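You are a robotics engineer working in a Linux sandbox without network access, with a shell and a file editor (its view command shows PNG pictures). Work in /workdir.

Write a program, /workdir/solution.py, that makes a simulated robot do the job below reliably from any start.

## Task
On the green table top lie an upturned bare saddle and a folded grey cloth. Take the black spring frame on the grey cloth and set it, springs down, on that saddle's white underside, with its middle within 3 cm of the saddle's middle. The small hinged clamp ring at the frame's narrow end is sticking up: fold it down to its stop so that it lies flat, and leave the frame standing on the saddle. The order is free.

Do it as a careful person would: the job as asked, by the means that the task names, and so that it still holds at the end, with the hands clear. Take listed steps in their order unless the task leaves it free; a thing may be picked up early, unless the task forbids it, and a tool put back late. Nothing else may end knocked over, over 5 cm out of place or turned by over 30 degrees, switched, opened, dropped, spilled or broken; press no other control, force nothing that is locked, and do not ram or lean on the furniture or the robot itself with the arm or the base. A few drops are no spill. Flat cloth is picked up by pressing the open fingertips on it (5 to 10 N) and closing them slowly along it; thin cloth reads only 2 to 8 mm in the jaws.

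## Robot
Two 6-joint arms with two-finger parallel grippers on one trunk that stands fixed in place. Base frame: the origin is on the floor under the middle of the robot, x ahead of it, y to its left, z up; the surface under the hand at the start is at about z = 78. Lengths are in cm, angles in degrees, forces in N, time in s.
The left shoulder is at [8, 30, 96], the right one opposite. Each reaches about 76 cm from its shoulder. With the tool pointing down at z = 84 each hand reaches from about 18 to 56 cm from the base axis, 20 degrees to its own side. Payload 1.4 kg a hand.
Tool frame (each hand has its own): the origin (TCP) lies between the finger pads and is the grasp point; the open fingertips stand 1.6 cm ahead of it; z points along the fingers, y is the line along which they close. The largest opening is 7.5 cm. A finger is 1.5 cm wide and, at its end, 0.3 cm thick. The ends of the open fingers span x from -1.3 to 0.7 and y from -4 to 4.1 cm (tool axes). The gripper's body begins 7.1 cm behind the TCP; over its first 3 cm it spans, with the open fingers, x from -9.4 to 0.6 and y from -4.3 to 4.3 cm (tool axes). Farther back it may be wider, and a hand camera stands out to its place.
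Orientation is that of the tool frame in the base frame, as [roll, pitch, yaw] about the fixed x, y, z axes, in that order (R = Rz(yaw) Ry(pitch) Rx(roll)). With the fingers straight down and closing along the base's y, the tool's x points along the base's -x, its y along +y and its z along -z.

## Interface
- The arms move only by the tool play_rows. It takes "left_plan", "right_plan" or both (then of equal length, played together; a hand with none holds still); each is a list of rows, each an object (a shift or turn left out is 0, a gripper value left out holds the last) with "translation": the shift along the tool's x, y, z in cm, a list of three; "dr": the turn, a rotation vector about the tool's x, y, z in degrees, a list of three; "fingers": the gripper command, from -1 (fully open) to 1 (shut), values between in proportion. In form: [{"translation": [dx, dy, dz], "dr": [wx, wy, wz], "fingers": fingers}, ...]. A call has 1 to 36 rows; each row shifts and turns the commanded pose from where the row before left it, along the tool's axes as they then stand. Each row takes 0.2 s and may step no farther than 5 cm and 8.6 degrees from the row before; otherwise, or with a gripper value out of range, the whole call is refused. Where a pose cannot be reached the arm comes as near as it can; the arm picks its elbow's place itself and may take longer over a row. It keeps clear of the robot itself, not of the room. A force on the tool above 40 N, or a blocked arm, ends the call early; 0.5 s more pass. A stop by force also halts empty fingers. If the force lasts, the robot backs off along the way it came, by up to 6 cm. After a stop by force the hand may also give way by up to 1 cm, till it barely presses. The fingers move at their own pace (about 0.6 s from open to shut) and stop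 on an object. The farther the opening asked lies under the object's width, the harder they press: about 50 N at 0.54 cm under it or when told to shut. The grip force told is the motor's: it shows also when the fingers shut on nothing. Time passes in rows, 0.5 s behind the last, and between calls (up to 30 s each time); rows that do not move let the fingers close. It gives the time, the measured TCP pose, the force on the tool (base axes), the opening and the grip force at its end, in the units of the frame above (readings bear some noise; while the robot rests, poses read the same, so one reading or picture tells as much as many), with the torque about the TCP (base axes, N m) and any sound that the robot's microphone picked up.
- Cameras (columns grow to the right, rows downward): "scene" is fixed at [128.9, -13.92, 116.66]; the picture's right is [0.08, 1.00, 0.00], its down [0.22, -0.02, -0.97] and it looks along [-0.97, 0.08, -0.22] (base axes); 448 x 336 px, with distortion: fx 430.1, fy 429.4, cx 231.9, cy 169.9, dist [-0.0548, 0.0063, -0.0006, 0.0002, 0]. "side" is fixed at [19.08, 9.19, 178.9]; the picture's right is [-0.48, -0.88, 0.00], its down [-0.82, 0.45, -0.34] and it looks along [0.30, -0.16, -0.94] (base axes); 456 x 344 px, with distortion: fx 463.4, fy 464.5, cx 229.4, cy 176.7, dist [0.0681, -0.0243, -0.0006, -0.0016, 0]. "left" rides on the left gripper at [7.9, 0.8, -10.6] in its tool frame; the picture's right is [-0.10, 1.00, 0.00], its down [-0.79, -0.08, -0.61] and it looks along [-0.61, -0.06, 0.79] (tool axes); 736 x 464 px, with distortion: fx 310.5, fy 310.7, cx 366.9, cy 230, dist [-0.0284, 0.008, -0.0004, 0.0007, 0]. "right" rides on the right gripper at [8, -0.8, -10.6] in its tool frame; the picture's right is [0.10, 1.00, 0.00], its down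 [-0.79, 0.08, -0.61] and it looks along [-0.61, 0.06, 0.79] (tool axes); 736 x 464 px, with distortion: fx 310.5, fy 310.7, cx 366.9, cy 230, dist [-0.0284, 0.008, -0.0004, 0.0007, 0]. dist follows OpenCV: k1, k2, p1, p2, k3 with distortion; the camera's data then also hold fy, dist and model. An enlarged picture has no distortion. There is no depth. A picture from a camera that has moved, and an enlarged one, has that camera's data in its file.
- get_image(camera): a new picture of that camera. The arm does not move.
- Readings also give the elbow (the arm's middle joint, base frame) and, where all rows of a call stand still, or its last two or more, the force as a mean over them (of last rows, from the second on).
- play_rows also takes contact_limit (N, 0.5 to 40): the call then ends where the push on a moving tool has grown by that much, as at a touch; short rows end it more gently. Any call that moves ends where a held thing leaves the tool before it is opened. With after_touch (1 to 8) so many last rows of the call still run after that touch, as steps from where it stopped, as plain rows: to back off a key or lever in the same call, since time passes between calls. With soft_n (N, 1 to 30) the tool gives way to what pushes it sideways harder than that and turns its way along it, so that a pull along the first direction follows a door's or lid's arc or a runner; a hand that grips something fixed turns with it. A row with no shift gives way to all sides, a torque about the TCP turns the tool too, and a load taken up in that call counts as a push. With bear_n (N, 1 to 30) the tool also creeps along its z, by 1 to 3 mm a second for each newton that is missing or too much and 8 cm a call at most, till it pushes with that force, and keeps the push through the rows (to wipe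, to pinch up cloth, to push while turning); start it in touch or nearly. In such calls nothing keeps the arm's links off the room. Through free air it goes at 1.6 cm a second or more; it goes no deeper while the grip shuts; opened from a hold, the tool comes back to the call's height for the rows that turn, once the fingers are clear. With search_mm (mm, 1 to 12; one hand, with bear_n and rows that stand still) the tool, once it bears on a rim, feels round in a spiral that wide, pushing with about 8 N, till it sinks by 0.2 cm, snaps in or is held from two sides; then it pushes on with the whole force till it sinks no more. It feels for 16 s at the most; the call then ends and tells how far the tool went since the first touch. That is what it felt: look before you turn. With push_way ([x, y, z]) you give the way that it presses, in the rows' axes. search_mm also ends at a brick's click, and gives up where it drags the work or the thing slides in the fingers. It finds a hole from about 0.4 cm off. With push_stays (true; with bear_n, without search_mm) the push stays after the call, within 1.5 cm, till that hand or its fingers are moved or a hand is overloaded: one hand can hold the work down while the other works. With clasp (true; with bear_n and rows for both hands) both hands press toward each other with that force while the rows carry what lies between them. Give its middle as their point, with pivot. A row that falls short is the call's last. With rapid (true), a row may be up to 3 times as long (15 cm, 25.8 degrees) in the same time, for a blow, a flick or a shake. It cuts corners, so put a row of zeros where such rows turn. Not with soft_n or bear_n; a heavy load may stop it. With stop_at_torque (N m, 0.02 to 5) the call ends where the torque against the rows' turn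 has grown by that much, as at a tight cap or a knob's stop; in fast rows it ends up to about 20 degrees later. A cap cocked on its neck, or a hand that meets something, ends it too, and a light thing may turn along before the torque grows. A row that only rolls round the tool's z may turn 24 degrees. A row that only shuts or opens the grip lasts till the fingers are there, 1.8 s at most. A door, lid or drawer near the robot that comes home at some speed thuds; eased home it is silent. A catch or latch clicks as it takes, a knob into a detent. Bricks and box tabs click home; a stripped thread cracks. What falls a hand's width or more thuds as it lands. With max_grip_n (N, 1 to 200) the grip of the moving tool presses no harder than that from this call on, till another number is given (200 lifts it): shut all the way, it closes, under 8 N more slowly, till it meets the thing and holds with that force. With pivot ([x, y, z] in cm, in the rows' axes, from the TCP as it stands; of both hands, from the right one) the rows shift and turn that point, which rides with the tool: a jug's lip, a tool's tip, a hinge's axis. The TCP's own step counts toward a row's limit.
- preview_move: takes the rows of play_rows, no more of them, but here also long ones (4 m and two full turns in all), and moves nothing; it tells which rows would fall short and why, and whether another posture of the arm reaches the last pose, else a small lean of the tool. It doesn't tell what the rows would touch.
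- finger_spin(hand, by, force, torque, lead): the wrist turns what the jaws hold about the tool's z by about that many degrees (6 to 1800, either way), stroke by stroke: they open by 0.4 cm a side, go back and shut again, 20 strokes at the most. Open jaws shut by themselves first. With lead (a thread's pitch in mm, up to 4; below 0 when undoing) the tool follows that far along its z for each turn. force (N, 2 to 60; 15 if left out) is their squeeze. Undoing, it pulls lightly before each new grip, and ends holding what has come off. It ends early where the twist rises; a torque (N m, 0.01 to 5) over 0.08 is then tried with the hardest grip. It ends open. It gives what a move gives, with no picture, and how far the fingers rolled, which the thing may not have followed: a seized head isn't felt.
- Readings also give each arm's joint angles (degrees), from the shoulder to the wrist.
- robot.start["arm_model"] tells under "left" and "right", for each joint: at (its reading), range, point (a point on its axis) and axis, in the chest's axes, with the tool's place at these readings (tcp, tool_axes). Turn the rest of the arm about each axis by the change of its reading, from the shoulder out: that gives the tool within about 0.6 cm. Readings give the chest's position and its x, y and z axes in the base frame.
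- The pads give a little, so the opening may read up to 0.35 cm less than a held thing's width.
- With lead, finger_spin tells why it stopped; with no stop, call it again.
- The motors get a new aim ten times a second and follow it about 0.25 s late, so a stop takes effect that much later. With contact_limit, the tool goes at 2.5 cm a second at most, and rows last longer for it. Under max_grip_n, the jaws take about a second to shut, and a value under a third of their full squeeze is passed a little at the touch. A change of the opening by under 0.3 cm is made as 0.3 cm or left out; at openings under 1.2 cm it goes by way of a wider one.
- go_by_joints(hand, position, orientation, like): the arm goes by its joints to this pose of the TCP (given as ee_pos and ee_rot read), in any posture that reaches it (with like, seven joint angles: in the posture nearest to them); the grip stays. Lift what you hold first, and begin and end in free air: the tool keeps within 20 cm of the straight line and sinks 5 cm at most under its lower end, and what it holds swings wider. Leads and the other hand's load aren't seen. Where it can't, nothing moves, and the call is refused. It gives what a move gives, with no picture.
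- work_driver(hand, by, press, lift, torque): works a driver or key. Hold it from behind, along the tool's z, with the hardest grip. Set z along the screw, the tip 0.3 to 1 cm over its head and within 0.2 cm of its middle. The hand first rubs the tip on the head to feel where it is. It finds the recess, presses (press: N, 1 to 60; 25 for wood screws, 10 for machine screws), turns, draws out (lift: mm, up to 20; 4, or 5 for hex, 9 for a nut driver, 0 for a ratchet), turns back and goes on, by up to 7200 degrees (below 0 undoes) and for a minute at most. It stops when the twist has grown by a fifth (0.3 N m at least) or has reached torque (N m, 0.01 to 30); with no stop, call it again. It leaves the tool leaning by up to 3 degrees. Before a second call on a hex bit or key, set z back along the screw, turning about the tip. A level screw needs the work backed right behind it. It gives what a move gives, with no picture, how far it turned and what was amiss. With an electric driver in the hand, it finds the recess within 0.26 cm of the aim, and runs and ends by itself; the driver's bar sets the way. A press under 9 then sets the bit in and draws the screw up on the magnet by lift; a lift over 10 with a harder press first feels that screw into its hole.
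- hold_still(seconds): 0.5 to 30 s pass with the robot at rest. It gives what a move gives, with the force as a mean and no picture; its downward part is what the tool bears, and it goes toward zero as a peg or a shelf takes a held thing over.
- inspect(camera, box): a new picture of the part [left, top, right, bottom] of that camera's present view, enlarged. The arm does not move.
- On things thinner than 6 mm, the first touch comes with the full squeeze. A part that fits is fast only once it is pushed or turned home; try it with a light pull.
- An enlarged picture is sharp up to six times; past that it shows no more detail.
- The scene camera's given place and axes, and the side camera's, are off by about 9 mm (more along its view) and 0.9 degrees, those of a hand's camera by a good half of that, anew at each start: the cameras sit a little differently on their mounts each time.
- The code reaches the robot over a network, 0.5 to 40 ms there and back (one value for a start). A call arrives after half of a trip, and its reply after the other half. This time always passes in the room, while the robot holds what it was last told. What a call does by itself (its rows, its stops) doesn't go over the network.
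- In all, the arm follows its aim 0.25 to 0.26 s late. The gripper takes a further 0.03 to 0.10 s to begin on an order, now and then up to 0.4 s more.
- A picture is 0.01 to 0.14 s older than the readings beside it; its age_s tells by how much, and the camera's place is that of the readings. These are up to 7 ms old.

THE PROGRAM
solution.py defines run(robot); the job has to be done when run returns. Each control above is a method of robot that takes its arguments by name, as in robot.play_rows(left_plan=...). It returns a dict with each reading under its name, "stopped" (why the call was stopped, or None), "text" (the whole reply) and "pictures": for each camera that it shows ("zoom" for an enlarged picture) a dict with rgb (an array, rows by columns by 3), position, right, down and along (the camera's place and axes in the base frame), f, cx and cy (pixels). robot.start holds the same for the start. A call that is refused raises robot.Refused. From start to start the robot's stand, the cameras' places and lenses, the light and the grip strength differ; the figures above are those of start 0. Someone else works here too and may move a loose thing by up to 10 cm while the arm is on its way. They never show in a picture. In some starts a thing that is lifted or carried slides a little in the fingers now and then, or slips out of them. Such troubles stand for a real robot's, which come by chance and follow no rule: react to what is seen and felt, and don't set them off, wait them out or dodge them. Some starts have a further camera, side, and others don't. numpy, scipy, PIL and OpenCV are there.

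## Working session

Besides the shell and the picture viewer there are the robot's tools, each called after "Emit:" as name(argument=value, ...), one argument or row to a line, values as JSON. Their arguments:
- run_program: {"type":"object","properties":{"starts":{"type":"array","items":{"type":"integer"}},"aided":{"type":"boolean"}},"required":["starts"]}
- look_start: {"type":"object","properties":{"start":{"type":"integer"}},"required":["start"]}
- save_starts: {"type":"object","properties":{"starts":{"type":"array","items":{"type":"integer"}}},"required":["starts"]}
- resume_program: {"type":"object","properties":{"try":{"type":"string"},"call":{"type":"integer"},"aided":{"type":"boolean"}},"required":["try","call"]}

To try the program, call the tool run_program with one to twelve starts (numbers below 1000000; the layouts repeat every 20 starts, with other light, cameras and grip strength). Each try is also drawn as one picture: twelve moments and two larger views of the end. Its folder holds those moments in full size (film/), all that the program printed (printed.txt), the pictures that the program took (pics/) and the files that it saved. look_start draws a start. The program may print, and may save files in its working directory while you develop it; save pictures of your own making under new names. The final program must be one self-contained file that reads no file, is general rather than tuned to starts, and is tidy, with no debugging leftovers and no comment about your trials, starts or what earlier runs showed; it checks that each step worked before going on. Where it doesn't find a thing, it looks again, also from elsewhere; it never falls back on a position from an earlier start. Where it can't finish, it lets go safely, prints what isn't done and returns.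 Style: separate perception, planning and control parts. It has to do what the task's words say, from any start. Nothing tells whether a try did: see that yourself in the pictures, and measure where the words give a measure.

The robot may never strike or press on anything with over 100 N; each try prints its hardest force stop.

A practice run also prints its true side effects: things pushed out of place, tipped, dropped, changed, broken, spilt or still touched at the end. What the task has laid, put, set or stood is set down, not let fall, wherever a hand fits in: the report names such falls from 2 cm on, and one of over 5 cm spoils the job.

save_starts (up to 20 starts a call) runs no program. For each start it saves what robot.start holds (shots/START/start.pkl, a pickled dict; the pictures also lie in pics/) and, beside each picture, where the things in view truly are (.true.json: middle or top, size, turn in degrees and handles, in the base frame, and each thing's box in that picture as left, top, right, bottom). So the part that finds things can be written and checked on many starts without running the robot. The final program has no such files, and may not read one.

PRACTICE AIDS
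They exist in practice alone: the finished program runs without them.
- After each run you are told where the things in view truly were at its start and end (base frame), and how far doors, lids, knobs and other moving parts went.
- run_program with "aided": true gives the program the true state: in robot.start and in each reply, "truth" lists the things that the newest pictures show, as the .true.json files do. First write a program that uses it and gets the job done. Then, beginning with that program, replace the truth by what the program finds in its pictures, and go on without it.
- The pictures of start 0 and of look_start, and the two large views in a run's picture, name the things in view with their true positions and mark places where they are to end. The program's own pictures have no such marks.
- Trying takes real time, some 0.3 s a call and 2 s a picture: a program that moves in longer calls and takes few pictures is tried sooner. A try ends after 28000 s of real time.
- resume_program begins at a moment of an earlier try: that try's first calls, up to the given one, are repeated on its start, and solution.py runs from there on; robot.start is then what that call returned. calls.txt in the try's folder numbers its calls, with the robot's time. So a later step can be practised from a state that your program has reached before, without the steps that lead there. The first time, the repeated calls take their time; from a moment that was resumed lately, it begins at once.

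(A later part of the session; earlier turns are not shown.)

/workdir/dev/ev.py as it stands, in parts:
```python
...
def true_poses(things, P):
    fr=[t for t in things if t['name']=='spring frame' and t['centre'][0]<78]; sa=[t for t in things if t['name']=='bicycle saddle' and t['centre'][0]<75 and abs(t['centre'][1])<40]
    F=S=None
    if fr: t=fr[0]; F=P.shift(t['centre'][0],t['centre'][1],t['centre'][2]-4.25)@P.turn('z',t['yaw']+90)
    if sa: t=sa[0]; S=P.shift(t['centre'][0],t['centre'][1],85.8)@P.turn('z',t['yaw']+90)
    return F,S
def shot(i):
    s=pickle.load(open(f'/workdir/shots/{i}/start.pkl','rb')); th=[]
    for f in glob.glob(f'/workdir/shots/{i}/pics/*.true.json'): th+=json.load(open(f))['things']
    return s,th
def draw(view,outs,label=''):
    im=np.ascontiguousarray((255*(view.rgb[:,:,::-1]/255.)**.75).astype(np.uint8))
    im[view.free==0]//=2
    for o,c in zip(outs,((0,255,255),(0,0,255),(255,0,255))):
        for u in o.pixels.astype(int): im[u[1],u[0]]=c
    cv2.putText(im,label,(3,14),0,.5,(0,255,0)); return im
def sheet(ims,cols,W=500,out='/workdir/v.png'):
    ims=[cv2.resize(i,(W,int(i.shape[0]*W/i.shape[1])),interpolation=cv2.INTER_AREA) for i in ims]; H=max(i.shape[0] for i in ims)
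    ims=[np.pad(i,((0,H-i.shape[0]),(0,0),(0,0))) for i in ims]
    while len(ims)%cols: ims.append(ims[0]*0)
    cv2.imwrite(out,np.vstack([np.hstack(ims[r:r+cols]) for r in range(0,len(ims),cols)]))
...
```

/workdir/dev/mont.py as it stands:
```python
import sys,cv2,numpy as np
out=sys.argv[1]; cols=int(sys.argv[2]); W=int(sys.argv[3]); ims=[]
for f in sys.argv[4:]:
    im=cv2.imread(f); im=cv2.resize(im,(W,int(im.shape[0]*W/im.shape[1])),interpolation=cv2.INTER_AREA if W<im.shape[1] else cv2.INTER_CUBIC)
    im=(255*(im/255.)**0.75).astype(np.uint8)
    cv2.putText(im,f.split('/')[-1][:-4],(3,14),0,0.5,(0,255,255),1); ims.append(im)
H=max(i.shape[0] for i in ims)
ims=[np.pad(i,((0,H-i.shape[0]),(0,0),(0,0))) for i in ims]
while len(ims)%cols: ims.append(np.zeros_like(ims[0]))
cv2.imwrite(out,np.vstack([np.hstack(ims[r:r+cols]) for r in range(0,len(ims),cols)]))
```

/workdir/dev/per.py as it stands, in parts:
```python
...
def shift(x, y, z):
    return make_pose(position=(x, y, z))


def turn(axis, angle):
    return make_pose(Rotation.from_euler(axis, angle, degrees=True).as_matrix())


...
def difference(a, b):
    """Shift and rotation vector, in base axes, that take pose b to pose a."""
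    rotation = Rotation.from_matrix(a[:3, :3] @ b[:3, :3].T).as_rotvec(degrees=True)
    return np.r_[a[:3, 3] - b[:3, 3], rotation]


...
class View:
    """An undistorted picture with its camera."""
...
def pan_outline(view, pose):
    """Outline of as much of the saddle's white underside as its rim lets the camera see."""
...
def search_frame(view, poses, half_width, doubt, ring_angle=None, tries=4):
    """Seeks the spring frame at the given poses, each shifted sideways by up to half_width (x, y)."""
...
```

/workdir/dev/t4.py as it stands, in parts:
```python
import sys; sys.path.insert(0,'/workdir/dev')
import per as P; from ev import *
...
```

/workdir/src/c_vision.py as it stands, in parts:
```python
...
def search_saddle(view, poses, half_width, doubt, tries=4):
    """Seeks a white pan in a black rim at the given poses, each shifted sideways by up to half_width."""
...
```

```bash
cd /workdir; cat src/c_vision.py
```

```text
# ----------------------------------------------------------------------------------------------
# Perception: fitting the shapes to pictures
# ----------------------------------------------------------------------------------------------

Outline = namedtuple("Outline", "pixels normals depths")  # the normals point to the bright side
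Fit = namedtuple("Fit", "pose score seen")  # share of the outline that has an edge, and that is in view


class View:
    """An undistorted picture with its camera."""

    def __init__(self, picture):
        self.pose = make_pose(
            Rotation.from_matrix(np.c_[picture["right"], picture["down"], picture["along"]]).as_matrix(),
            picture["position"])
        self.focal = np.array([picture["f"], picture.get("fy", picture["f"])], float)
        self.centre = np.array([picture["cx"], picture["cy"]], float)
        self.rgb = np.asarray(picture["rgb"])
        if picture.get("dist") is not None:
            lens = np.diag([*self.focal, 1.0])
            lens[:2, 2] = self.centre
            maps = cv2.initUndistortRectifyMap(lens, np.asarray(picture["dist"], float), None, lens,
                                               self.rgb.shape[1::-1], cv2.CV_32FC1)
            self.rgb = cv2.remap(self.rgb, *maps, cv2.INTER_LINEAR, borderMode=cv2.BORDER_REPLICATE)
        self.grey = cv2.cvtColor(self.rgb, cv2.COLOR_RGB2GRAY).astype(np.float32)
        self.tone = np.log(cv2.GaussianBlur(self.grey, (0, 0), 0.8) + 20)
        self.free = np.ones(self.grey.shape, np.uint8)

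    def project(self, points):
        """Pixels and depths of points in the base frame."""
        local = apply(inverse(self.pose), points)
        depth = np.maximum(local[..., 2], 0.5)
        return local[..., :2] / depth[..., None] * self.focal + self.centre, depth

    def rays(self, pixels):
        """Directions through pixels, scaled to depth 1."""
        local = np.c_[(np.atleast_2d(pixels) - self.centre) / self.focal, np.ones(len(np.atleast_2d(pixels)))]
        return local @ self.pose[:3, :3].T

    def on_level(self, pixels, z):
        rays = self.rays(pixels)
        return self.pose[:3, 3] + rays * ((z - self.pose[2, 3]) / np.minimum(rays[:, 2:], -1e-3))

    def scale_at(self, point):
        """Pixels per cm."""
        return self.focal[0] / max(self.project(point)[1], 5.0)

    def shows(self, pixels):
        height, width = self.free.shape
        columns, rows = np.round(pixels).astype(int).T
        inside = (columns > 2) & (columns < width - 3) & (rows > 2) & (rows < height - 3)
        return inside & (self.free[rows.clip(0, height - 1), columns.clip(0, width - 1)] > 0)

    def tone_at(self, pixels):
        return map_coordinates(self.tone, [pixels[..., 1], pixels[..., 0]], order=1, mode="nearest")


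def subpixel(pixels):
    return np.round(np.clip(pixels, -5000, 5000) * 16).astype(np.int32)


def depth_picture(view, pose, shape):
    """The shape drawn as the camera would see it: depth where it is, zero elsewhere."""
    pieces = []
    for points, radius in shape.wires:
        pixels, depth = view.project(apply(pose, points))
        run = np.gradient(pixels, axis=0)
        across = run[:, ::-1] * (1, -1) / (np.linalg.norm(run, axis=1, keepdims=True) + 1e-9)
        across *= (radius * view.focal[0] / depth)[:, None]
        one, other = subpixel(pixels + across), subpixel(pixels - across)
        pieces += zip(depth[1:], np.stack([one[:-1], one[1:], other[1:], other[:-1]], axis=1))
    for corners in shape.solids:
        pixels, depth = view.project(apply(pose, corners))
        pieces.append((depth.mean(), cv2.convexHull(subpixel(pixels))))
    picture = np.zeros(view.grey.shape, np.float32)
    for depth, polygon in sorted(pieces, key=lambda piece: -piece[0]):
        if depth > 2:
            cv2.fillConvexPoly(picture, polygon, float(depth), shift=4)
    return picture


def outline_of(depths, bright_outside=True, most=700):
    mask = (depths > 0).astype(np.uint8)
    rows, columns = np.nonzero(mask - cv2.erode(mask, cv2.getStructuringElement(cv2.MORPH_CROSS, (3, 3))))
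    keep = np.unique(np.linspace(0, len(rows) - 1, min(most, len(rows))).astype(int))
    rows, columns = rows[keep], columns[keep]
    soft = cv2.GaussianBlur(mask.astype(np.float32), (0, 0), 1.0)
    slope = np.stack([cv2.Sobel(soft, -1, *order)[rows, columns] for order in ((1, 0), (0, 1))], axis=1)
    size = np.linalg.norm(slope, axis=1)
    clear = size > 1.0
    normals = slope[clear] / size[clear, None] * (-1 if bright_outside else 1)
    return Outline(np.c_[columns, rows][clear].astype(float), normals, depths[rows, columns][clear])


def dark_outline(shape):
    return lambda view, pose: outline_of(depth_picture(view, pose, shape))


def pan_outline(view, pose):
    """Outline of as much of the saddle's white underside as its rim lets the camera see."""
    sectors = [np.array([a, b, 0.8 * b, 0.8 * a]) for a, b in zip(PAN_EDGE, np.roll(PAN_EDGE, 1, axis=0))]
    depths = depth_picture(view, pose, Shape([], sectors))
    middle = depth_picture(view, pose, Shape([], [0.85 * PAN_EDGE]))
    opening = np.zeros(depths.shape, np.uint8)
    cv2.fillPoly(opening, [subpixel(view.project(apply(pose, RIM_EDGE))[0])], 1, shift=4)
    return outline_of(np.where(depths > 0, depths, middle) * opening, bright_outside=False, most=300)


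def nearest_edges(view, outline, reach, contrast=0.1):
    """For each outline point: how far along its normal a dark-to-bright edge lies, and how clear it is."""
    steps = np.arange(-np.ceil(reach) - 2, np.ceil(reach) + 3)
    tones = view.tone_at(outline.pixels[:, None] + steps[:, None] * outline.normals[:, None])
    rise = tones[:, 2:] - tones[:, :-2]
    peak = (rise[:, 1:-1] >= rise[:, :-2]) & (rise[:, 1:-1] >= rise[:, 2:])
    worth = np.tanh(rise[:, 1:-1] / (3 * contrast)) * peak * np.exp(-0.7 * (steps[2:-2] / reach) ** 2)
    best, each = worth.argmax(axis=1), np.arange(len(worth))
    before, at, after = (rise[each, best + i] for i in range(3))
    offset = steps[best + 2] + np.clip(0.5 * (before - after) / np.minimum(before - 2 * at + after, -1e-6), -0.5, 0.5)
    found = outline.pixels + offset[:, None] * outline.normals
    tangents = outline.normals[:, ::-1] * (1, -1)
    skew = np.abs(view.tone_at(found + tangents) - view.tone_at(found - tangents))
    clarity = np.clip(at / contrast - 0.3, 0, 1) * peak[each, best] * (skew < 0.6 * at)
    return offset, clarity * view.shows(outline.pixels)


def agreement(view, outline, roughness=0.09, contrast=0.1):
    """For each outline point, from 0 to 1, whether the picture has its edge within roughness (cm)."""
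    tolerance = np.maximum(1.4, roughness * view.focal[0] / outline.depths)
    offset, clarity = nearest_edges(view, outline, 2 * np.median(tolerance), contrast)
    return clarity / (1 + (offset / tolerance) ** 4)


def fit_pose(view, outline_at, guess, doubt, reaches=(0.8, 0.6, 0.4, 0.3, 0.2, 0.15, 0.15), extent=None,
             roughness=0.09, contrast=0.1):
    """Moves a guessed pose till its outline lies on the picture's edges.

    doubt holds the guess's standard deviations in the order of difference(); reaches are the
    distances, in cm, over which edges are sought in each round; extent is a set of the shape's
    points by which to tell how much of it is in view.
    """
    pose, scale = guess, view.scale_at(guess[:3, 3])
    stiffness = np.diag(1 / np.square(np.asarray(doubt, float)))
    for reach in reaches:
        outline = outline_at(view, pose)
        if len(outline.pixels) < 30:
            return Fit(guess, 0.0, 0.0)
        reach = max(2.0, reach * scale)
        offset, clarity = nearest_edges(view, outline, reach, contrast)
        rays = view.rays(outline.pixels)
        arms = view.pose[:3, 3] + rays * outline.depths[:, None] - pose[:3, 3]
        slant = (outline.normals * (outline.pixels - view.centre)).sum(axis=1)
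        pull = np.c_[outline.normals * view.focal, -slant] @ view.pose[:3, :3].T / outline.depths[:, None]
        slopes = np.c_[pull, np.radians(np.cross(arms, pull))]
        change = np.zeros(6)
        for _ in range(5):
            weights = clarity / (1 + ((offset - slopes @ change) / (0.35 * reach)) ** 2) ** 2 / reach ** 2
            change = np.linalg.solve((slopes.T * weights) @ slopes + stiffness,
                                     (slopes.T * weights) @ offset + stiffness @ difference(guess, pose))
        pose = displaced(pose, change)
    outline = outline_at(view, pose)
    shown = view.shows(outline.pixels)
    if shown.sum() < 30:
        return Fit(guess, 0.0, 0.0)
    score = agreement(view, outline, roughness, contrast)[shown].mean()
    seen = shown.mean() if extent is None else view.shows(view.project(apply(pose, extent))[0]).mean()
    return Fit(pose, float(score), float(seen))


def wire_samples():
    """Points on the frame's wires and the wires' directions there."""
    thin = [points for points, radius in FRAME_BODY.wires if radius < 0.3]
    points = np.vstack(thin)
    runs = np.vstack([np.gradient(wire, axis=0) for wire in thin])
    lengths = np.linalg.norm(runs, axis=1)
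    chosen = np.searchsorted(np.cumsum(lengths), np.arange(0.5, lengths.sum(), 1.5))
    return points[chosen], runs[chosen] / lengths[chosen, None]


WIRE_POINTS, WIRE_RUNS = wire_samples()


def wire_maps(view, scale, slack):
    """Per direction, how much each pixel looks like a dark wire nearby, less what is usual around it."""
    half = max(2.0, 0.42 * scale)
    tone = cv2.GaussianBlur(view.tone, (0, 0), max(0.3, 0.1 * scale))
    size = 2 * int(round(slack * scale)) + 1
    near = cv2.getStructuringElement(cv2.MORPH_ELLIPSE, (size, size))

    def moved(picture, x, y):
        return cv2.warpAffine(picture, np.float32([[1, 0, x], [0, 1, y]]), picture.shape[::-1],
                              borderMode=cv2.BORDER_REPLICATE)

    ridges = []
    for x, y in circle(half, 16)[:8]:
        line = (tone + moved(tone, 0.7 * x, 0.7 * y) + moved(tone, -0.7 * x, -0.7 * y)) / 3
        ridges.append(np.maximum(np.minimum(moved(line, -y, x), moved(line, y, -x)) - line, 0))
    ridges = np.array(ridges)
    ridges = np.tanh(ridges / 0.2) * (ridges >= 0.7 * ridges.max(axis=0))
    maps = np.array([cv2.dilate(ridge, near) for ridge in ridges])
    maps -= 0.7 * cv2.blur(maps.mean(axis=0), (int(3 * scale) + 1,) * 2)
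    return np.pad(maps * view.free, ((0, 0), (1, 1), (1, 1)))


def wire_votes(view, maps, pose, shifts):
    """How well the frame's wires match the maps for a pose under each of many shifts."""
    points = apply(pose, WIRE_POINTS)
    middle = points + shifts.mean(axis=0)
    run = view.project(middle + 0.1 * WIRE_RUNS @ pose[:3, :3].T)[0] - view.project(middle)[0]
    direction = np.round(np.arctan2(run[:, 1], run[:, 0]) * 8 / np.pi).astype(np.int32) % 8
    local = apply(inverse(view.pose), points).astype(np.float32)
    moves = (shifts @ view.pose[:3, :3]).astype(np.float32)
    near = 1 / np.maximum(local[:, 2] + moves[:, 2:], 1)
    columns, rows = (((local[:, i] + moves[:, i:i + 1]) * near * np.float32(view.focal[i])
                      + np.float32(view.centre[i] + 1.5)).clip(0, maps.shape[2 - i] - 1).astype(np.int32)
                     for i in (0, 1))
    return maps[direction, rows, columns].mean(axis=1)


def grid(*spans):
    """All points of a regular grid; each span is (half width, step)."""
    axes = [np.arange(-round(half / step), round(half / step) + 1) * step for half, step in spans]
    return np.stack(np.meshgrid(*axes, indexing="ij"), axis=-1).reshape(-1, len(spans))


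def best_leads(leads, count):
    """The poses with the most votes, leaving out those that nearly repeat a better one."""
    chosen = []
    for _, pose in sorted(leads, key=lambda lead: -lead[0]):
        if len(chosen) < count and all(np.any(np.greater(gap(pose, other), (1.0, 8))) for other in chosen):
            chosen.append(pose)
    return chosen


def search_frame(view, poses, half_width, doubt, tries=4):
    """Seeks the spring frame at the given poses, each shifted sideways by up to half_width (x, y)."""
    scale = view.scale_at(poses[0][:3, 3])
    coarse, fine = wire_maps(view, scale, 0.45), wire_maps(view, scale, 0.15)
    shifts = grid((half_width[0], 0.7), (half_width[1], 0.7), (0, 1))
    leads = []
    for pose in poses:
        for part in np.array_split(shifts, len(shifts) // 1200 + 1):
            votes = wire_votes(view, coarse, pose, part)
            leads.append((votes.max(), shift(*part[votes.argmax()]) @ pose))
    nudges = grid((0.9, 0.3), (0.9, 0.3), (1.5, 1.5)) @ view.pose[:3, :3].T
    closer = []
    for pose in best_leads(leads, 5 * tries):
        about = pose @ shift(0, 0, 4)
        options = [displaced(about, np.r_[0, 0, 0, twist]) @ shift(0, 0, -4) for twist in grid((4, 4), (4, 4), (4, 4))]
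        votes = np.array([wire_votes(view, fine, option, nudges) for option in options])
        option, nudge = np.unravel_index(votes.argmax(), votes.shape)
        closer.append((votes.max(), shift(*nudges[nudge]) @ options[option]))
    fits = [track_frame(view, pose, doubt) for pose in best_leads(closer, tries)]
    return max(fits, key=lambda fit: fit.score * np.sqrt(fit.seen))


def search_saddle(view, poses, half_width, doubt, tries=4):
    """Seeks a white pan in a black rim at the given poses, each shifted sideways by up to half_width."""
    shifts = grid((half_width[0], 0.8), (half_width[1], 0.8), (0, 1))
    height, width = view.tone.shape

    def tones(points):
        pixels = view.project(points + shifts[:, None])[0]
        columns, rows = np.round(pixels).astype(int).transpose(2, 0, 1)
        inside = (columns >= 0) & (columns < width) & (rows >= 0) & (rows < height)
        return np.where(inside, view.tone[rows.clip(0, height - 1), columns.clip(0, width - 1)], np.nan)

    leads = []
    for pose in poses:
        contrast = tones(apply(pose, 0.84 * PAN_EDGE)) - tones(apply(pose, RIM_EDGE * (1.02, 1.02, 0.8)))
        votes = np.nan_to_num(np.clip(contrast - 0.3, 0, 1)).mean(axis=1)
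        leads.append((votes.max(), shift(*shifts[votes.argmax()]) @ pose))
    fits = [track_saddle(view, pose, doubt) for pose in best_leads(leads, tries)]
    return max(fits, key=lambda fit: fit.score * np.sqrt(fit.seen))


def track_saddle(view, guess, doubt):
    return fit_pose(view, pan_outline, guess, doubt, reaches=(1.5, 1.2, 1.0, 0.8, 0.6, 0.5, 0.5),
                    extent=PAN_EDGE, roughness=0.22, contrast=0.25)


def track_frame(view, guess, doubt, ring_angle=None):
    return fit_pose(view, dark_outline(frame_shape(ring_angle)), guess, doubt, extent=WIRE_POINTS)


def camera_mount(view, tool, opening):
    """The hand camera's true place in the tool's axes, found from the fingertips that it sees."""
    last_row = view.project(apply(tool, (FINGER_NEAR_EDGE, 0, -3.0)))[0][1]
    view.free[int(last_row):] = 0
    fit = fit_pose(view, dark_outline(finger_shape(opening)), tool, (0.4, 0.4, 0.4, 0.15, 0.15, 0.15),
                   reaches=(1.0, 1.0, 0.6, 0.4, 0.3, 0.2, 0.15, 0.15))
    return Fit(inverse(fit.pose) @ view.pose, fit.score, fit.seen)


def hide_gripper(view, tool, opening):
    """Takes the camera's own gripper out of the part of the picture that counts."""
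    body = np.array([(x, y, -7.0) for x in (-9.4, 1.0) for y in (-6.5, 6.5)] + [(1.0, y, -10.5) for y in (-6.5, 6.5)])
    covered = depth_picture(view, tool, Shape([], finger_shape(opening).solids + [body])) > 0
    view.free[cv2.dilate(covered.astype(np.uint8), np.ones((7, 7))) > 0] = 0


def ring_angle_in(view, pose):
    """The hinge angle that the picture bears out best, and its margin over angles well away from it."""
    angles = np.arange(-9, 106, 3.0)
    body = depth_picture(view, pose, FRAME_BODY)
    open_air = cv2.dilate((body > 0).astype(np.uint8), np.ones((3, 3))) == 0
    scale = view.scale_at(apply(pose, HINGE))
    votes = []
    for angle in angles:
        ring = depth_picture(view, pose, Shape([], ring_solids(angle)))
        outline = outline_of(ring, most=2000)
        if len(outline.pixels) == 0:
            votes.append(0.0); continue
        columns, rows = outline.pixels.astype(int).T
        clear = open_air[rows, columns] & view.shows(outline.pixels)
        votes.append((agreement(view, outline)[clear] - 0.35).sum() / scale)
    votes = np.array(votes)
    best = votes.argmax()
    return angles[best], votes[best] - votes[np.abs(angles - angles[best]) > 10].max(), votes
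```

```bash
cd /workdir; cat src/e_plan.py src/f_control.py; cat dev/exp2.py dev/wrap.py dev/ev.py
```

```text
# ----------------------------------------------------------------------------------------------
# Planning
# ----------------------------------------------------------------------------------------------

TOOL_DOWN = make_pose(np.diag([-1.0, 1.0, -1.0]))


def tool_axes(yaw, tilt):
    """The tool pointing down, then tilted forward, then turned about the vertical."""
    return turn("z", yaw) @ turn("y", -tilt) @ TOOL_DOWN


class Kinematics:
    """One arm's joints, to tell beforehand which poses it reaches."""

    def __init__(self, start, hand):
        model = start["arm_model"][hand]
        chest = make_pose(np.array(start["chest axes"], float).T, start["chest position"])
        axes = np.array(model["axis"], float) @ chest[:3, :3].T
        real = np.linalg.norm(axes, axis=1) > 0.5
        self.axes = axes[real] / np.linalg.norm(axes[real], axis=1, keepdims=True)
        self.points = apply(chest, model["point"])[real]
        self.rest = np.array(model["at"], float)[real]
        self.limits = np.array(model["range"], float)[real]
        self.tool = chest @ make_pose(Rotation.from_matrix(np.array(model["tool_axes"]).T).as_matrix(), model["tcp"])

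    def bearing(self, point):
        """Direction from the shoulder to a point, seen from above."""
        x, y = (np.asarray(point) - self.points[0])[:2]
        return np.degrees(np.arctan2(y, x))

    def forward(self, angles):
        """The tool's pose, and each joint's point and axis."""
        chain, points, axes = np.eye(4), [], []
        for point, axis, angle in zip(self.points, self.axes, np.radians(angles - self.rest)):
            points.append(apply(chain, point))
            axes.append(chain[:3, :3] @ axis)
            rotation = cv2.Rodrigues(axis * angle)[0]
            chain = chain @ make_pose(rotation, point - rotation @ point)
        return chain @ self.tool, np.array(points), np.array(axes)

    def margin(self, pose):
        """Degrees left to the nearest joint limit at a pose; negative if the arm can't get there."""
        angles, lever = self.rest.copy(), 15.0
        for _ in range(40):
            tool, points, axes = self.forward(angles)
            error = np.r_[pose[:3, 3] - tool[:3, 3], lever * cv2.Rodrigues(pose[:3, :3] @ tool[:3, :3].T)[0].ravel()]
            if np.linalg.norm(error) < 0.05:
                return float(np.min([angles - self.limits[:, 0], self.limits[:, 1] - angles]))
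            slopes = np.vstack([np.cross(axes, tool[:3, 3] - points).T, lever * axes.T])
            step = np.linalg.solve(slopes.T @ slopes + 0.5 * np.eye(6), slopes.T @ error)
            angles = np.clip(angles + np.degrees(step * min(1, 0.4 / np.abs(step).max())), *self.limits.T)
        return -float(np.linalg.norm(error))


def steps_between(start, end, step, angle):
    """Evenly spaced poses after start, up to end."""
    change = difference(end, start)
    count = int(np.ceil(max(1, np.linalg.norm(change[:3]) / step, np.linalg.norm(change[3:]) / angle)))
    return [displaced(start, change * (i + 1) / count) for i in range(count)]


def viewpoint(arm, mount, target, distance, azimuths, elevations):
    """A tool pose from which the hand's camera sees the target clear of the fingers, or None."""
    sight = np.radians(21)
    line = mount[:3, :3] @ (0, -np.sin(sight), np.cos(sight))
    off_tool = np.degrees(np.arctan2(-line[0], line[2]))
    for elevation in elevations:
        for azimuth in azimuths:
            axes = tool_axes(azimuth, 90 - elevation - off_tool)
            pose = shift(*(target - axes[:3, :3] @ (mount[:3, 3] + distance * line))) @ axes
            if arm.margin(pose) > 4:
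                return pose
    return None


# ----------------------------------------------------------------------------------------------
# Control
# ----------------------------------------------------------------------------------------------

OPEN, SHUT = -1.0, 1.0


class Hand:
    """One arm with its gripper and camera.

    The joints are soft, so the commanded pose (aim) is kept apart from the measured one, and each
    move commands the difference between where the tool is and where it should be.
    """

    def __init__(self, robot, name):
        self.robot, self.name = robot, name
        self.arm = Kinematics(robot.start, name)
        self.readings = robot.start
        self.aim = self.pose
        view = View(robot.start["pictures"][name])
        self.given_mount = inverse(self.pose) @ view.pose
        self.mount = camera_mount(view, self.pose, self.opening)

    @property
    def pose(self):
        rotation = Rotation.from_euler("xyz", self.readings[f"{self.name}_ee_rot"], degrees=True)
        return make_pose(rotation.as_matrix(), self.readings[f"{self.name}_ee_pos"])

    @property
    def opening(self):
        return self.readings[f"{self.name}_width"]

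    def play(self, rows, **options):
        self.readings = self.robot.play_rows(**{f"{self.name}_plan": rows}, **options)
        return not self.readings["stopped"]

    def command(self, aims, fingers=None, **options):
        """Steps the commanded pose through aims; tells whether the call ran to its end."""
        for first in range(0, len(aims), 36):
            rows = []
            for aim in aims[first:first + 36]:
                step = inverse(self.aim) @ aim
                rows.append({"translation": step[:3, 3].tolist(),
                             "dr": Rotation.from_matrix(step[:3, :3]).as_rotvec(degrees=True).tolist()})
                self.aim = aim
            if fingers is not None:
                rows[0]["fingers"] = fingers
            if not self.play(rows, **options) or gap(self.aim, self.pose)[0] > 8:
                self.aim = self.pose
                return False
        return True

    def follow(self, poses, step=3.5, angle=7.0, fingers=None, gain=1.0, **options):
        """Moves through poses, allowing for how far the tool now trails its command."""
        trail = difference(self.aim, self.pose) * gain
        aims = [self.aim]
        for pose in poses:
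            aims += steps_between(aims[-1], displaced(pose, trail), step, angle)
        return self.command(aims[1:], fingers, **options)

    def settle(self, pose, within=0.2, rounds=3):
        """Corrects what is left of the way to a pose."""
        for _ in range(rounds):
            distance, angle = gap(pose, self.pose)
            if distance < within and angle < 8 * within:
                break
            if not self.command(steps_between(self.aim, displaced(self.aim, 0.8 * difference(pose, self.pose)), 1.5, 3)):
                return False
        return True

    def grip(self, fingers):
        self.play([{"fingers": fingers}])

    def view(self, picture):
        """A picture of this hand's camera, set right for how the camera sits, without the gripper."""
        view = View(picture)
        tool = view.pose @ inverse(self.given_mount)
        view.pose = tool @ self.mount.pose
        hide_gripper(view, tool, self.opening)
        return view

    def look(self):
        return self.view(self.robot.get_image(camera=self.name)["pictures"][self.name])


np.set_printoptions(precision=2,suppress=True,linewidth=200)
def run(robot):
    out=open('log.txt','w'); pr=lambda *a: print(*a,file=out,flush=True)
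    L=Hand(robot,'left')
    def tr():
        th=robot.log[-1][2]['truth']; th=th['things'] if isinstance(th,dict) else th
        return [(t['centre'],t.get('yaw'),t.get('tilt'),t.get('now')) for t in th if t['name'] in('spring frame','seat post clamp') and t['centre'][0]<78]
    v=View(robot.start['pictures']['scene'])
    F=search_frame(v,[shift(54,8,79.5)@turn('z',a) for a in range(0,360,10)],(18,28),(3,3,.7,2,2,10)).pose
    T=viewpoint(L.arm,L.mount.pose,apply(F,(0,0,4)),27,[heading(F)],[50,45,40])
    L.follow([shift(0,0,9)@L.pose,T],fingers=SHUT)
    f=search_frame(L.look(),[levelled(F)@turn('z',a) for a in (-8,0,8)],(7,7),(2,2,2,6,6,6)); F=f.pose; pr(f.score,f.seen,F[:3,3],lean(F),tr())
    tilt=45
    def tip(a,r,off): return F@shift(*apply(ring_axes(a),(r,0,off)))@tool_axes(0,tilt)@shift(-.15,0,-1.5)
    r=2.7
    L.follow([tip(80,r+2,4),tip(80,r,2.8)]); 
    v=L.look(); f=track_frame(v,F,(1,1,1,3,3,3)); pr(f.score,f.seen,difference(f.pose,F),ring_angle_in(v,f.pose)[:2],tr()); F=f.pose
    for a,off in [(80,2.2),(80,1.6),(80,1.0),(80,0.5),(70,.5),(60,.5),(50,.5),(40,.5),(30,.5),(20,.5),(10,.5),(0,.5),(-10,.5),(-10,2),(-10,4)]:
        L.follow([tip(a,r,off)],step=.5)
        v=L.look(); f=track_frame(v,F,(1,1,1,3,3,3)); q=apply(inverse(f.pose)@L.pose,(.15,0,1.5))-HINGE
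        ra=ring_angle_in(v,f.pose)
        pr(a,off,f'{f.score:.2f}','tip',q,'in ring',apply(turn('y',tr()[-1][3]),q),'trail',difference(L.aim,L.pose)[:3],ra[0],round(ra[1],1),tr())
    L.follow([T]); v=L.look(); f=track_frame(v,F,(1,1,1,3,3,3)); pr(f.score,f.seen,ring_angle_in(v,f.pose),tr())
import pickle as _pk
class _Log:
    def __init__(s,robot): s._r=robot; s.start=robot.start; s.Refused=robot.Refused; s.log=[('start',{},robot.start)]
    def __getattr__(s,n):
        f=getattr(s._r,n)
        def g(**kw):
            r=f(**kw); s.log.append((n,kw,r)); return r
        return g
_run=run
def run(robot):
    w=_Log(robot)
    try: _run(w)
    finally: _pk.dump(w.log,open('log.pkl','wb'))
import numpy as np, json, glob, pickle, cv2, time
def true_poses(things, P):
    fr=[t for t in things if t['name']=='spring frame' and t['centre'][0]<78]; sa=[t for t in things if t['name']=='bicycle saddle' and t['centre'][0]<75 and abs(t['centre'][1])<40]
    F=S=None
    if fr: t=fr[0]; F=P.shift(t['centre'][0],t['centre'][1],t['centre'][2]-4.25)@P.turn('z',t['yaw']+90)
    if sa: t=sa[0]; S=P.shift(t['centre'][0],t['centre'][1],85.8)@P.turn('z',t['yaw']+90)
    return F,S
def shot(i):
    s=pickle.load(open(f'/workdir/shots/{i}/start.pkl','rb')); th=[]
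    for f in glob.glob(f'/workdir/shots/{i}/pics/*.true.json'): th+=json.load(open(f))['things']
    return s,th
def draw(view,outs,label=''):
    im=np.ascontiguousarray((255*(view.rgb[:,:,::-1]/255.)**.75).astype(np.uint8))
    im[view.free==0]//=2
    for o,c in zip(outs,((0,255,255),(0,0,255),(255,0,255))):
        for u in o.pixels.astype(int): im[u[1],u[0]]=c
    cv2.putText(im,label,(3,14),0,.5,(0,255,0)); return im
def sheet(ims,cols,W=500,out='/workdir/v.png'):
    ims=[cv2.resize(i,(W,int(i.shape[0]*W/i.shape[1])),interpolation=cv2.INTER_AREA) for i in ims]; H=max(i.shape[0] for i in ims)
    ims=[np.pad(i,((0,H-i.shape[0]),(0,0),(0,0))) for i in ims]
    while len(ims)%cols: ims.append(ims[0]*0)
    cv2.imwrite(out,np.vstack([np.hstack(ims[r:r+cols]) for r in range(0,len(ims),cols)]))
from scipy.spatial.transform import Rotation as Rot
def tp(rd,h):
    T=np.eye(4); T[:3,:3]=Rot.from_euler('xyz',rd[h+'_ee_rot'],degrees=True).as_matrix(); T[:3,3]=rd[h+'_ee_pos']; return T
def things(r): return r['truth']['things'] if isinstance(r['truth'],dict) else r['truth']
def ring_truth(r):
    c=[t for t in things(r) if t['name']=='seat post clamp' and t['centre'][0]<78 and abs(t['centre'][1])<45]
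    return c[0] if c else None
```

```bash
cd /workdir; python3 dev/mont.py v.png 2 700 start0/pics/000_scene.png start0/pics/000_side.png start0/pics/000_left.png start0/pics/000_right.png; ls runs/007_start4 runs/007_start4/pics | head -40; cat runs/007_start4/log.txt | cut -c1-260
```

```text
runs/007_start4:
calls.txt
film
film.png
log.pkl
log.txt
pics
printed.txt
solution.py

runs/007_start4/pics:
000_left.json
000_left.png
000_right.json
000_right.png
000_scene.json
000_scene.png
000_side.json
000_side.png
002_left.json
002_left.png
005_left.json
005_left.png
007_left.json
007_left.png
009_left.json
009_left.png
011_left.json
011_left.png
014_left.json
014_left.png
016_left.json
016_left.png
018_left.json
018_left.png
020_left.json
020_left.png
023_left.json
023_left.png
025_left.json
0.7384227100166101 0.9444444444444444 [56.21 19.35 79.14] 5.253004443592511 [([56.9, 18.0, 84.3], -90.0, 0, None), ([58.6, 18.0, 89.3], None, None, 80.0)]
0.6445202333918488 0.75 [ 0.46 -0.01 -0.42  0.34  0.06  0.95] (np.float64(81.0), np.float64(3.7377033238473443)) [([56.9, 18.0, 84.3], -90.0, 0, None), ([58.6, 18.0, 89.3], None, None, 80.0)]
80 2.2 0.67 tip [-2.11  0.12  2.09] in ring [1.7  0.12 2.44] trail [ 0.22  0.33 -0.06] 81.0 1.7 [([56.9, 18.0, 84.3], -90.0, 0, None), ([58.6, 18.0, 89.3], None, None, 80.0)]
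80 1.6 0.64 tip [-1.08  0.33  2.89] in ring [2.66 0.33 1.57] trail [ 0.14  0.12 -0.18] 81.0 2.7 [([56.9, 18.0, 84.3], -90.0, 0, None), ([58.6, 18.0, 89.3], None, None, 80.0)]
80 1.0 0.63 tip [-0.92  0.25  2.76] in ring [2.5  0.25 1.48] trail [ 0.4  -0.02 -0.28] 78.0 2.2 [([56.9, 18.0, 84.3], -90.0, 0, None), ([58.7, 18.0, 89.2], None, None, 77.7)]
80 0.5 0.62 tip [-0.05  0.05  2.34] in ring [2.12 0.05 0.99] trail [ 0.42  0.03 -0.13] 69.0 1.4 [([56.9, 18.0, 84.3], -90.0, 0, None), ([59.1, 18.0, 89.1], None, None, 66.3)]
70 0.5 0.62 tip [0.15 0.05 2.29] in ring [2.1  0.05 0.91] trail [ 0.72  0.07 -0.03] 63.0 1.4 [([56.9, 18.0, 84.3], -90.0, 0, None), ([59.2, 18.0, 89.1], None, None, 62.9)]
60 0.5 0.56 tip [0.93 0.02 2.1 ] in ring [2.23 0.02 0.54] trail [0.86 0.11 0.1 ] 51.0 1.7 [([56.9, 18.0, 84.3], -90.0, 0, None), ([59.4, 18.0, 88.9], None, None, 52.5)]
50 0.5 0.54 tip [1.14 0.01 2.13] in ring [2.34 0.01 0.6 ] trail [0.87 0.14 0.08] 48.0 1.9 [([57.1, 18.0, 84.3], -90.0, 0, None), ([59.8, 18.0, 88.8], None, None, 47.5)]
40 0.5 0.52 tip [ 1.71 -0.01  1.77] in ring [ 2.44 -0.01  0.34] trail [0.78 0.21 0.08] 39.0 1.1 [([57.1, 18.0, 84.3], -90.0, 0, None), ([60.0, 18.0, 88.6], None, None, 38.2)]
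30 0.5 0.54 tip [ 1.81 -0.02  1.67] in ring [ 2.44 -0.02  0.36] trail [ 0.79  0.3  -0.1 ] 36.0 0.6 [([57.1, 18.0, 84.3], -90.0, 0, None), ([60.1, 18.0, 88.5], None, None, 34.1)]
20 0.5 0.45 tip [2.83 0.04 1.02] in ring [ 3.    0.04 -0.24] trail [ 0.62  0.42 -0.24] 24.0 0.8 [([57.1, 18.0, 84.3], -90.0, 0, None), ([60.2, 18.0, 88.2], None, None, 24.3)]
10 0.5 0.41 tip [2.85 0.04 0.68] in ring [ 2.92  0.04 -0.23] trail [ 0.41  0.53 -0.34] 18.0 0.3 [([57.1, 18.0, 84.3], -90.0, 0, None), ([60.3, 18.0, 88.0], None, None, 17.9)]
0 0.5 0.36 tip [2.7  0.06 0.25] in ring [ 2.66  0.06 -0.53] trail [ 0.31  0.62 -0.5 ] 18.0 0.6 [([57.1, 18.0, 84.3], -90.0, 0, None), ([60.3, 18.0, 88.0], None, None, 16.6)]
-10 0.5 0.35 tip [2.91 0.01 0.03] in ring [ 2.83  0.01 -0.66] trail [ 0.13  0.74 -0.91] 15.0 0.4 [([57.1, 18.0, 84.3], -90.0, 0, None), ([60.4, 18.0, 87.9], None, None, 13.7)]
-10 2 0.37 tip [2.92 0.2  0.09] in ring [ 2.86  0.2  -0.6 ] trail [ 0.32  0.62 -0.01] 15.0 0.5 [([57.1, 18.0, 84.3], -90.0, 0, None), ([60.4, 18.0, 87.9], None, None, 13.6)]
-10 4 0.65 tip [3.11 0.09 2.83] in ring [3.69 0.09 2.02] trail [0.19 0.45 0.14] 12.0 1.7 [([57.2, 18.1, 84.3], -90.0, 0, None), ([60.4, 18.1, 87.9], None, None, 13.6)]
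0.7432003172208362 0.9861111111111112 (np.float64(9.0), np.float64(2.060715217408643), array([-1.26, -1.25, -1.09, -0.62,  0.09,  1.76,  2.29,  1.3 ,  0.12, -0.12, -0.19,  0.1 , -0.36, -0.62, -1.23, -1.39, -1.84, -1.92, -1.93, -1.58, -1.14, -1.16, -1.16, -1.04
       -2.01, -2.04, -1.97, -1.73, -1.25, -1.34, -0.55, -0.27,  0.23, -0.23, -0.58, -0.07])) [([57.2, 18.1, 84.3], -90.0, 0, None), ([60.4, 18.1, 87.9], None, None, 13.6)]
```

View /workdir/v.png

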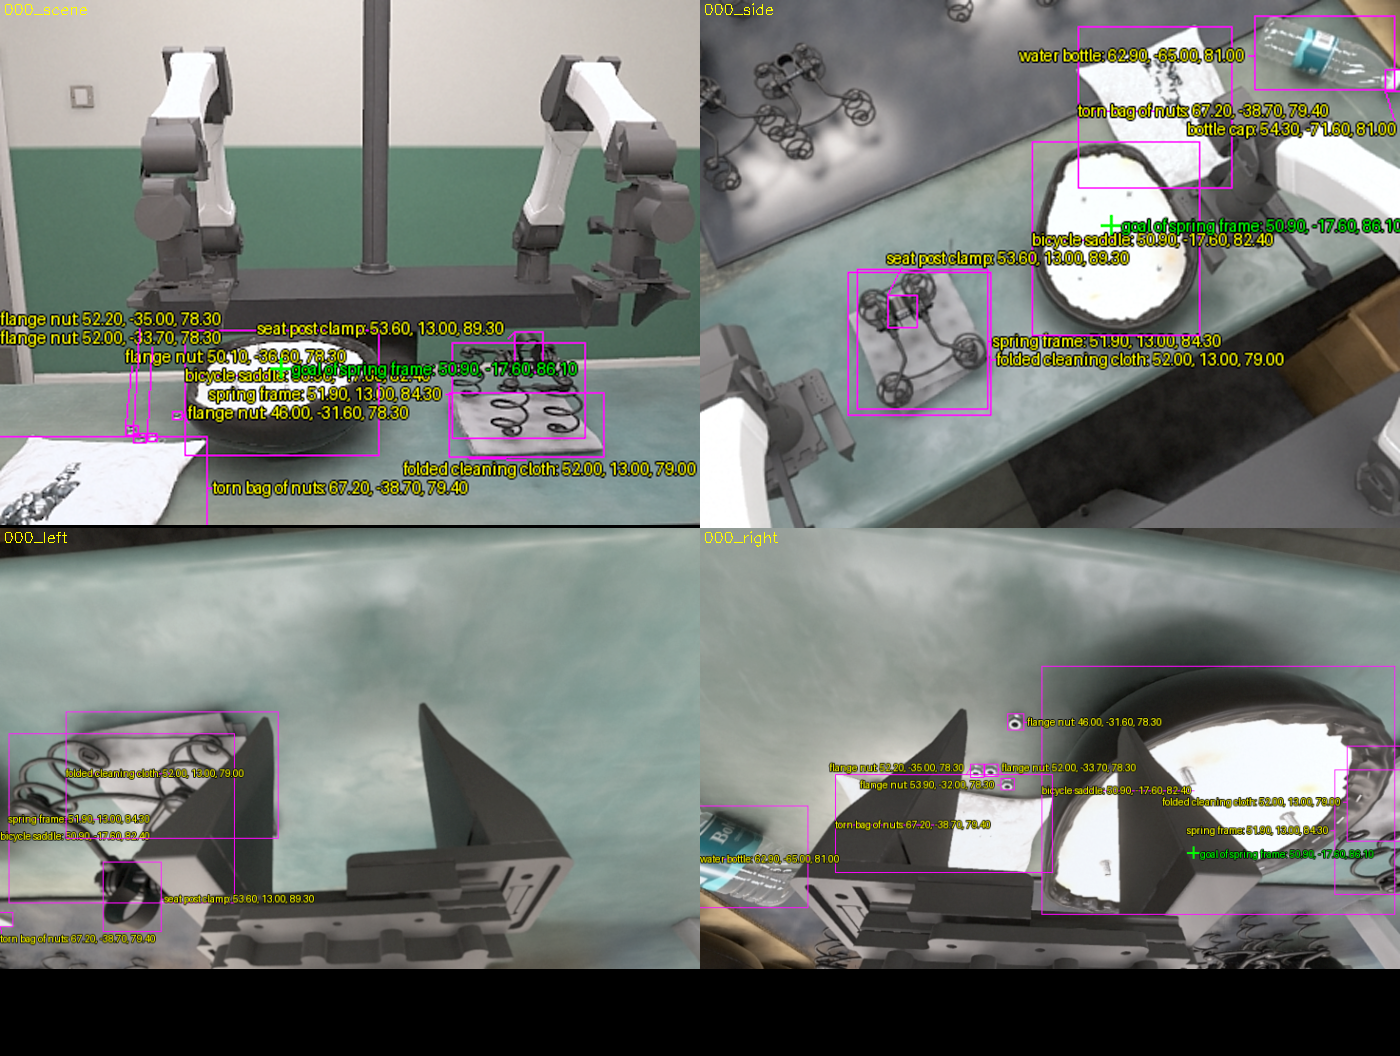

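```bash
cd /workdir; cat src/[a-f]_*.py > dev/per.py; cat > dev/t5.py <<'E'
import sys; sys.path.insert(0,'/workdir/dev')
import per as P; from ev import *
np.set_printoptions(precision=1,suppress=True,linewidth=200)
ims=[]
for i in range(20):
    s,th=shot(i); F,S=true_poses(th,P); line=f'{i:2d}'
    for c in ('scene','side'):
        v=P.View(s['pictures'][c]); t=time.time()
        f=P.search_saddle(v,[P.shift(54,-8,85.8)@P.turn('z',a) for a in range(0,360,15)],(18,28),(3,3,.7,1.5,1.5,15))
        g=P.search_frame(v,[P.shift(54,8,79.5)@P.turn('z',a) for a in range(0,360,10)],(18,28),(3,3,.7,2,2,10))
        line+=f' | {c} {f.score:.2f} {f.seen:.2f} {P.difference(f.pose,S)[[0,1,2,5]]} rel {(P.difference(f.pose,S)-P.difference(g.pose,F))[:3]}'
        if i in(0,5,13,17): ims.append(draw(v,[P.pan_outline(v,f.pose)],f'{i} {f.score:.2f}'))
    print(line)
sheet(ims,4,450)
print(th[[t['name'] for t in th].index('seat post clamp')])
E
time python3 dev/t5.py
```

```text
 0 | scene 0.95 1.00 [ 0.6 -0.  -0.2  3.1] rel [1.9 0.2 0.8] | side 0.88 1.00 [-1.5  0.7  0.7  1.2] rel [-0.6  0.2  0.9]
 1 | scene 0.86 1.00 [-0.4 -0.3  0.9  2.9] rel [ 1.  -0.6  0.4] | side 0.87 1.00 [ 0.4 -0.1  0.6 -0.1] rel [-0.3 -0.7  2.1]
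 2 | scene 0.93 1.00 [ 2.5 -0.2  0.2  1.8] rel [1.3 0.2 1. ] | side 0.90 1.00 [-1.6  0.6  0.4  1.1] rel [-0.9  0.2  2.1]
 3 | scene 0.96 1.00 [ 0.1  0.8  0.1 -1. ] rel [0.2 0.3 0.2] | side 0.86 1.00 [-0.4 -0.2  0.9  1.6] rel [-0.2  0.3  0.8]
 4 | scene 0.96 1.00 [-0.9  0.3  0.1  0.2] rel [0.4 1.4 0.6] | side 0.85 1.00 [-0.6  0.3  0.8  1.4] rel [-0.3 -0.3  1.2]
 5 | scene 0.88 1.00 [ 1.1 -0.4  0.6  2.3] rel [ 0.5 -0.3  0.2] | side 0.91 1.00 [-0.7  0.2  0.2  0.2] rel [-1.3  0.1  2. ]
 6 | scene 0.95 1.00 [0.8 1.3 0.2 1.9] rel [ 1.8 -0.8  0.8] | side 0.84 1.00 [0.4 0.6 0.1 0.1] rel [ 0.2 -0.3  0.6]
 7 | scene 0.95 1.00 [ 2.  -0.5 -0.1  4.4] rel [2.5 0.2 0.9] | side 0.87 1.00 [-0.9  1.4  0.7  1.3] rel [-0.1  0.1  0.3]
 8 | scene 0.92 1.00 [-0.2 -1.6  0.6  3.2] rel [ 1.4 -0.8  0.4] | side 0.84 1.00 [-0.7  1.6  0.1  1.5] rel [-0.3 -0.4  1.6]
 9 | scene 0.93 1.00 [ 1.4 -1.   0.6  3. ] rel [ 1.9 -0.1  0.6] | side 0.81 1.00 [-1.2  0.2 -0.2  0.6] rel [-0.6  0.2  0.8]
10 | scene 0.77 1.00 [-2.3 -0.1  1.   6. ] rel [ 0.2 -0.5 -0.2] | side 0.86 1.00 [ 1.2 -1.8  0.3  0.9] rel [0.3 0.2 1.8]
11 | scene 0.88 1.00 [0.1 1.1 0.3 1.9] rel [ 0.9 -0.3  0.8] | side 0.85 1.00 [-1.4 -0.5  1.   0.3] rel [-0.1 -0.   1.5]
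12 | scene 0.87 1.00 [1.6 0.4 0.5 2.2] rel [-0.3 -0.4  0.1] | side 0.88 1.00 [-0.7  1.   0.2  0.8] rel [-0.1  0.2  1.8]
13 | scene 0.50 1.00 [ -0.9  -1.1   0.2 -26.4] rel [-0.5 -0.3  0.4] | side 0.86 1.00 [-0.9  0.6  0.5  1.1] rel [-0.  -0.5  2.1]
14 | scene 0.95 1.00 [ 2.  -2.  -0.   3.5] rel [ 1.4 -0.3  0.5] | side 0.86 1.00 [ 0.  -0.4 -0.   1.1] rel [-0.3 -0.1  1.6]
15 | scene 0.84 1.00 [-1.3  2.5  0.5  3.5] rel [ 0.5 -1.6 -0.5] | side 0.89 1.00 [ 0.  -1.   0.7  1.3] rel [0.4 0.4 1.8]
16 | scene 0.89 1.00 [-0.6 -1.2  0.6  3. ] rel [ 0.5 -0.1  0.8] | side 0.90 1.00 [ 0.8 -0.4  0.7  0.7] rel [ 0.1 -0.6  2.3]
17 | scene 0.90 1.00 [ 1.2 -0.6  0.7  2.5] rel [-0.1 -0.5  0. ] | side 0.90 1.00 [-0.9 -0.3  0.8  1.6] rel [ 0.2  0.  -0.1]
18 | scene 0.89 1.00 [-0.9  1.4  0.8  2.1] rel [ 0.5 -0.8  0.7] | side 0.85 1.00 [-1.  -0.   1.   1.4] rel [-0.6 -0.5  2.2]
19 | scene 0.94 1.00 [-0.4  0.3 -0.   3.5] rel [ 1.9 -0.3  0.6] | side 0.83 1.00 [ 0.4  0.3  1.  -0.3] rel [-0.4  0.1  0.3]
{'name': 'seat post clamp', 'centre': [58.6, 13.0, 89.3], 'handles': [[58.9, 13.0, 90.9]], 'moves': 'turns', 'axis': [0.0, -1.0, 0.0], 'pivot': [58.3, 13.0, 87.4], 'now': 80.0, 'shut_open': [0.0, 100.0], 'box': [236, 297, 253, 317]}
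real	1m10.954s
user	1m11.291s
sys	0m1.307s
```

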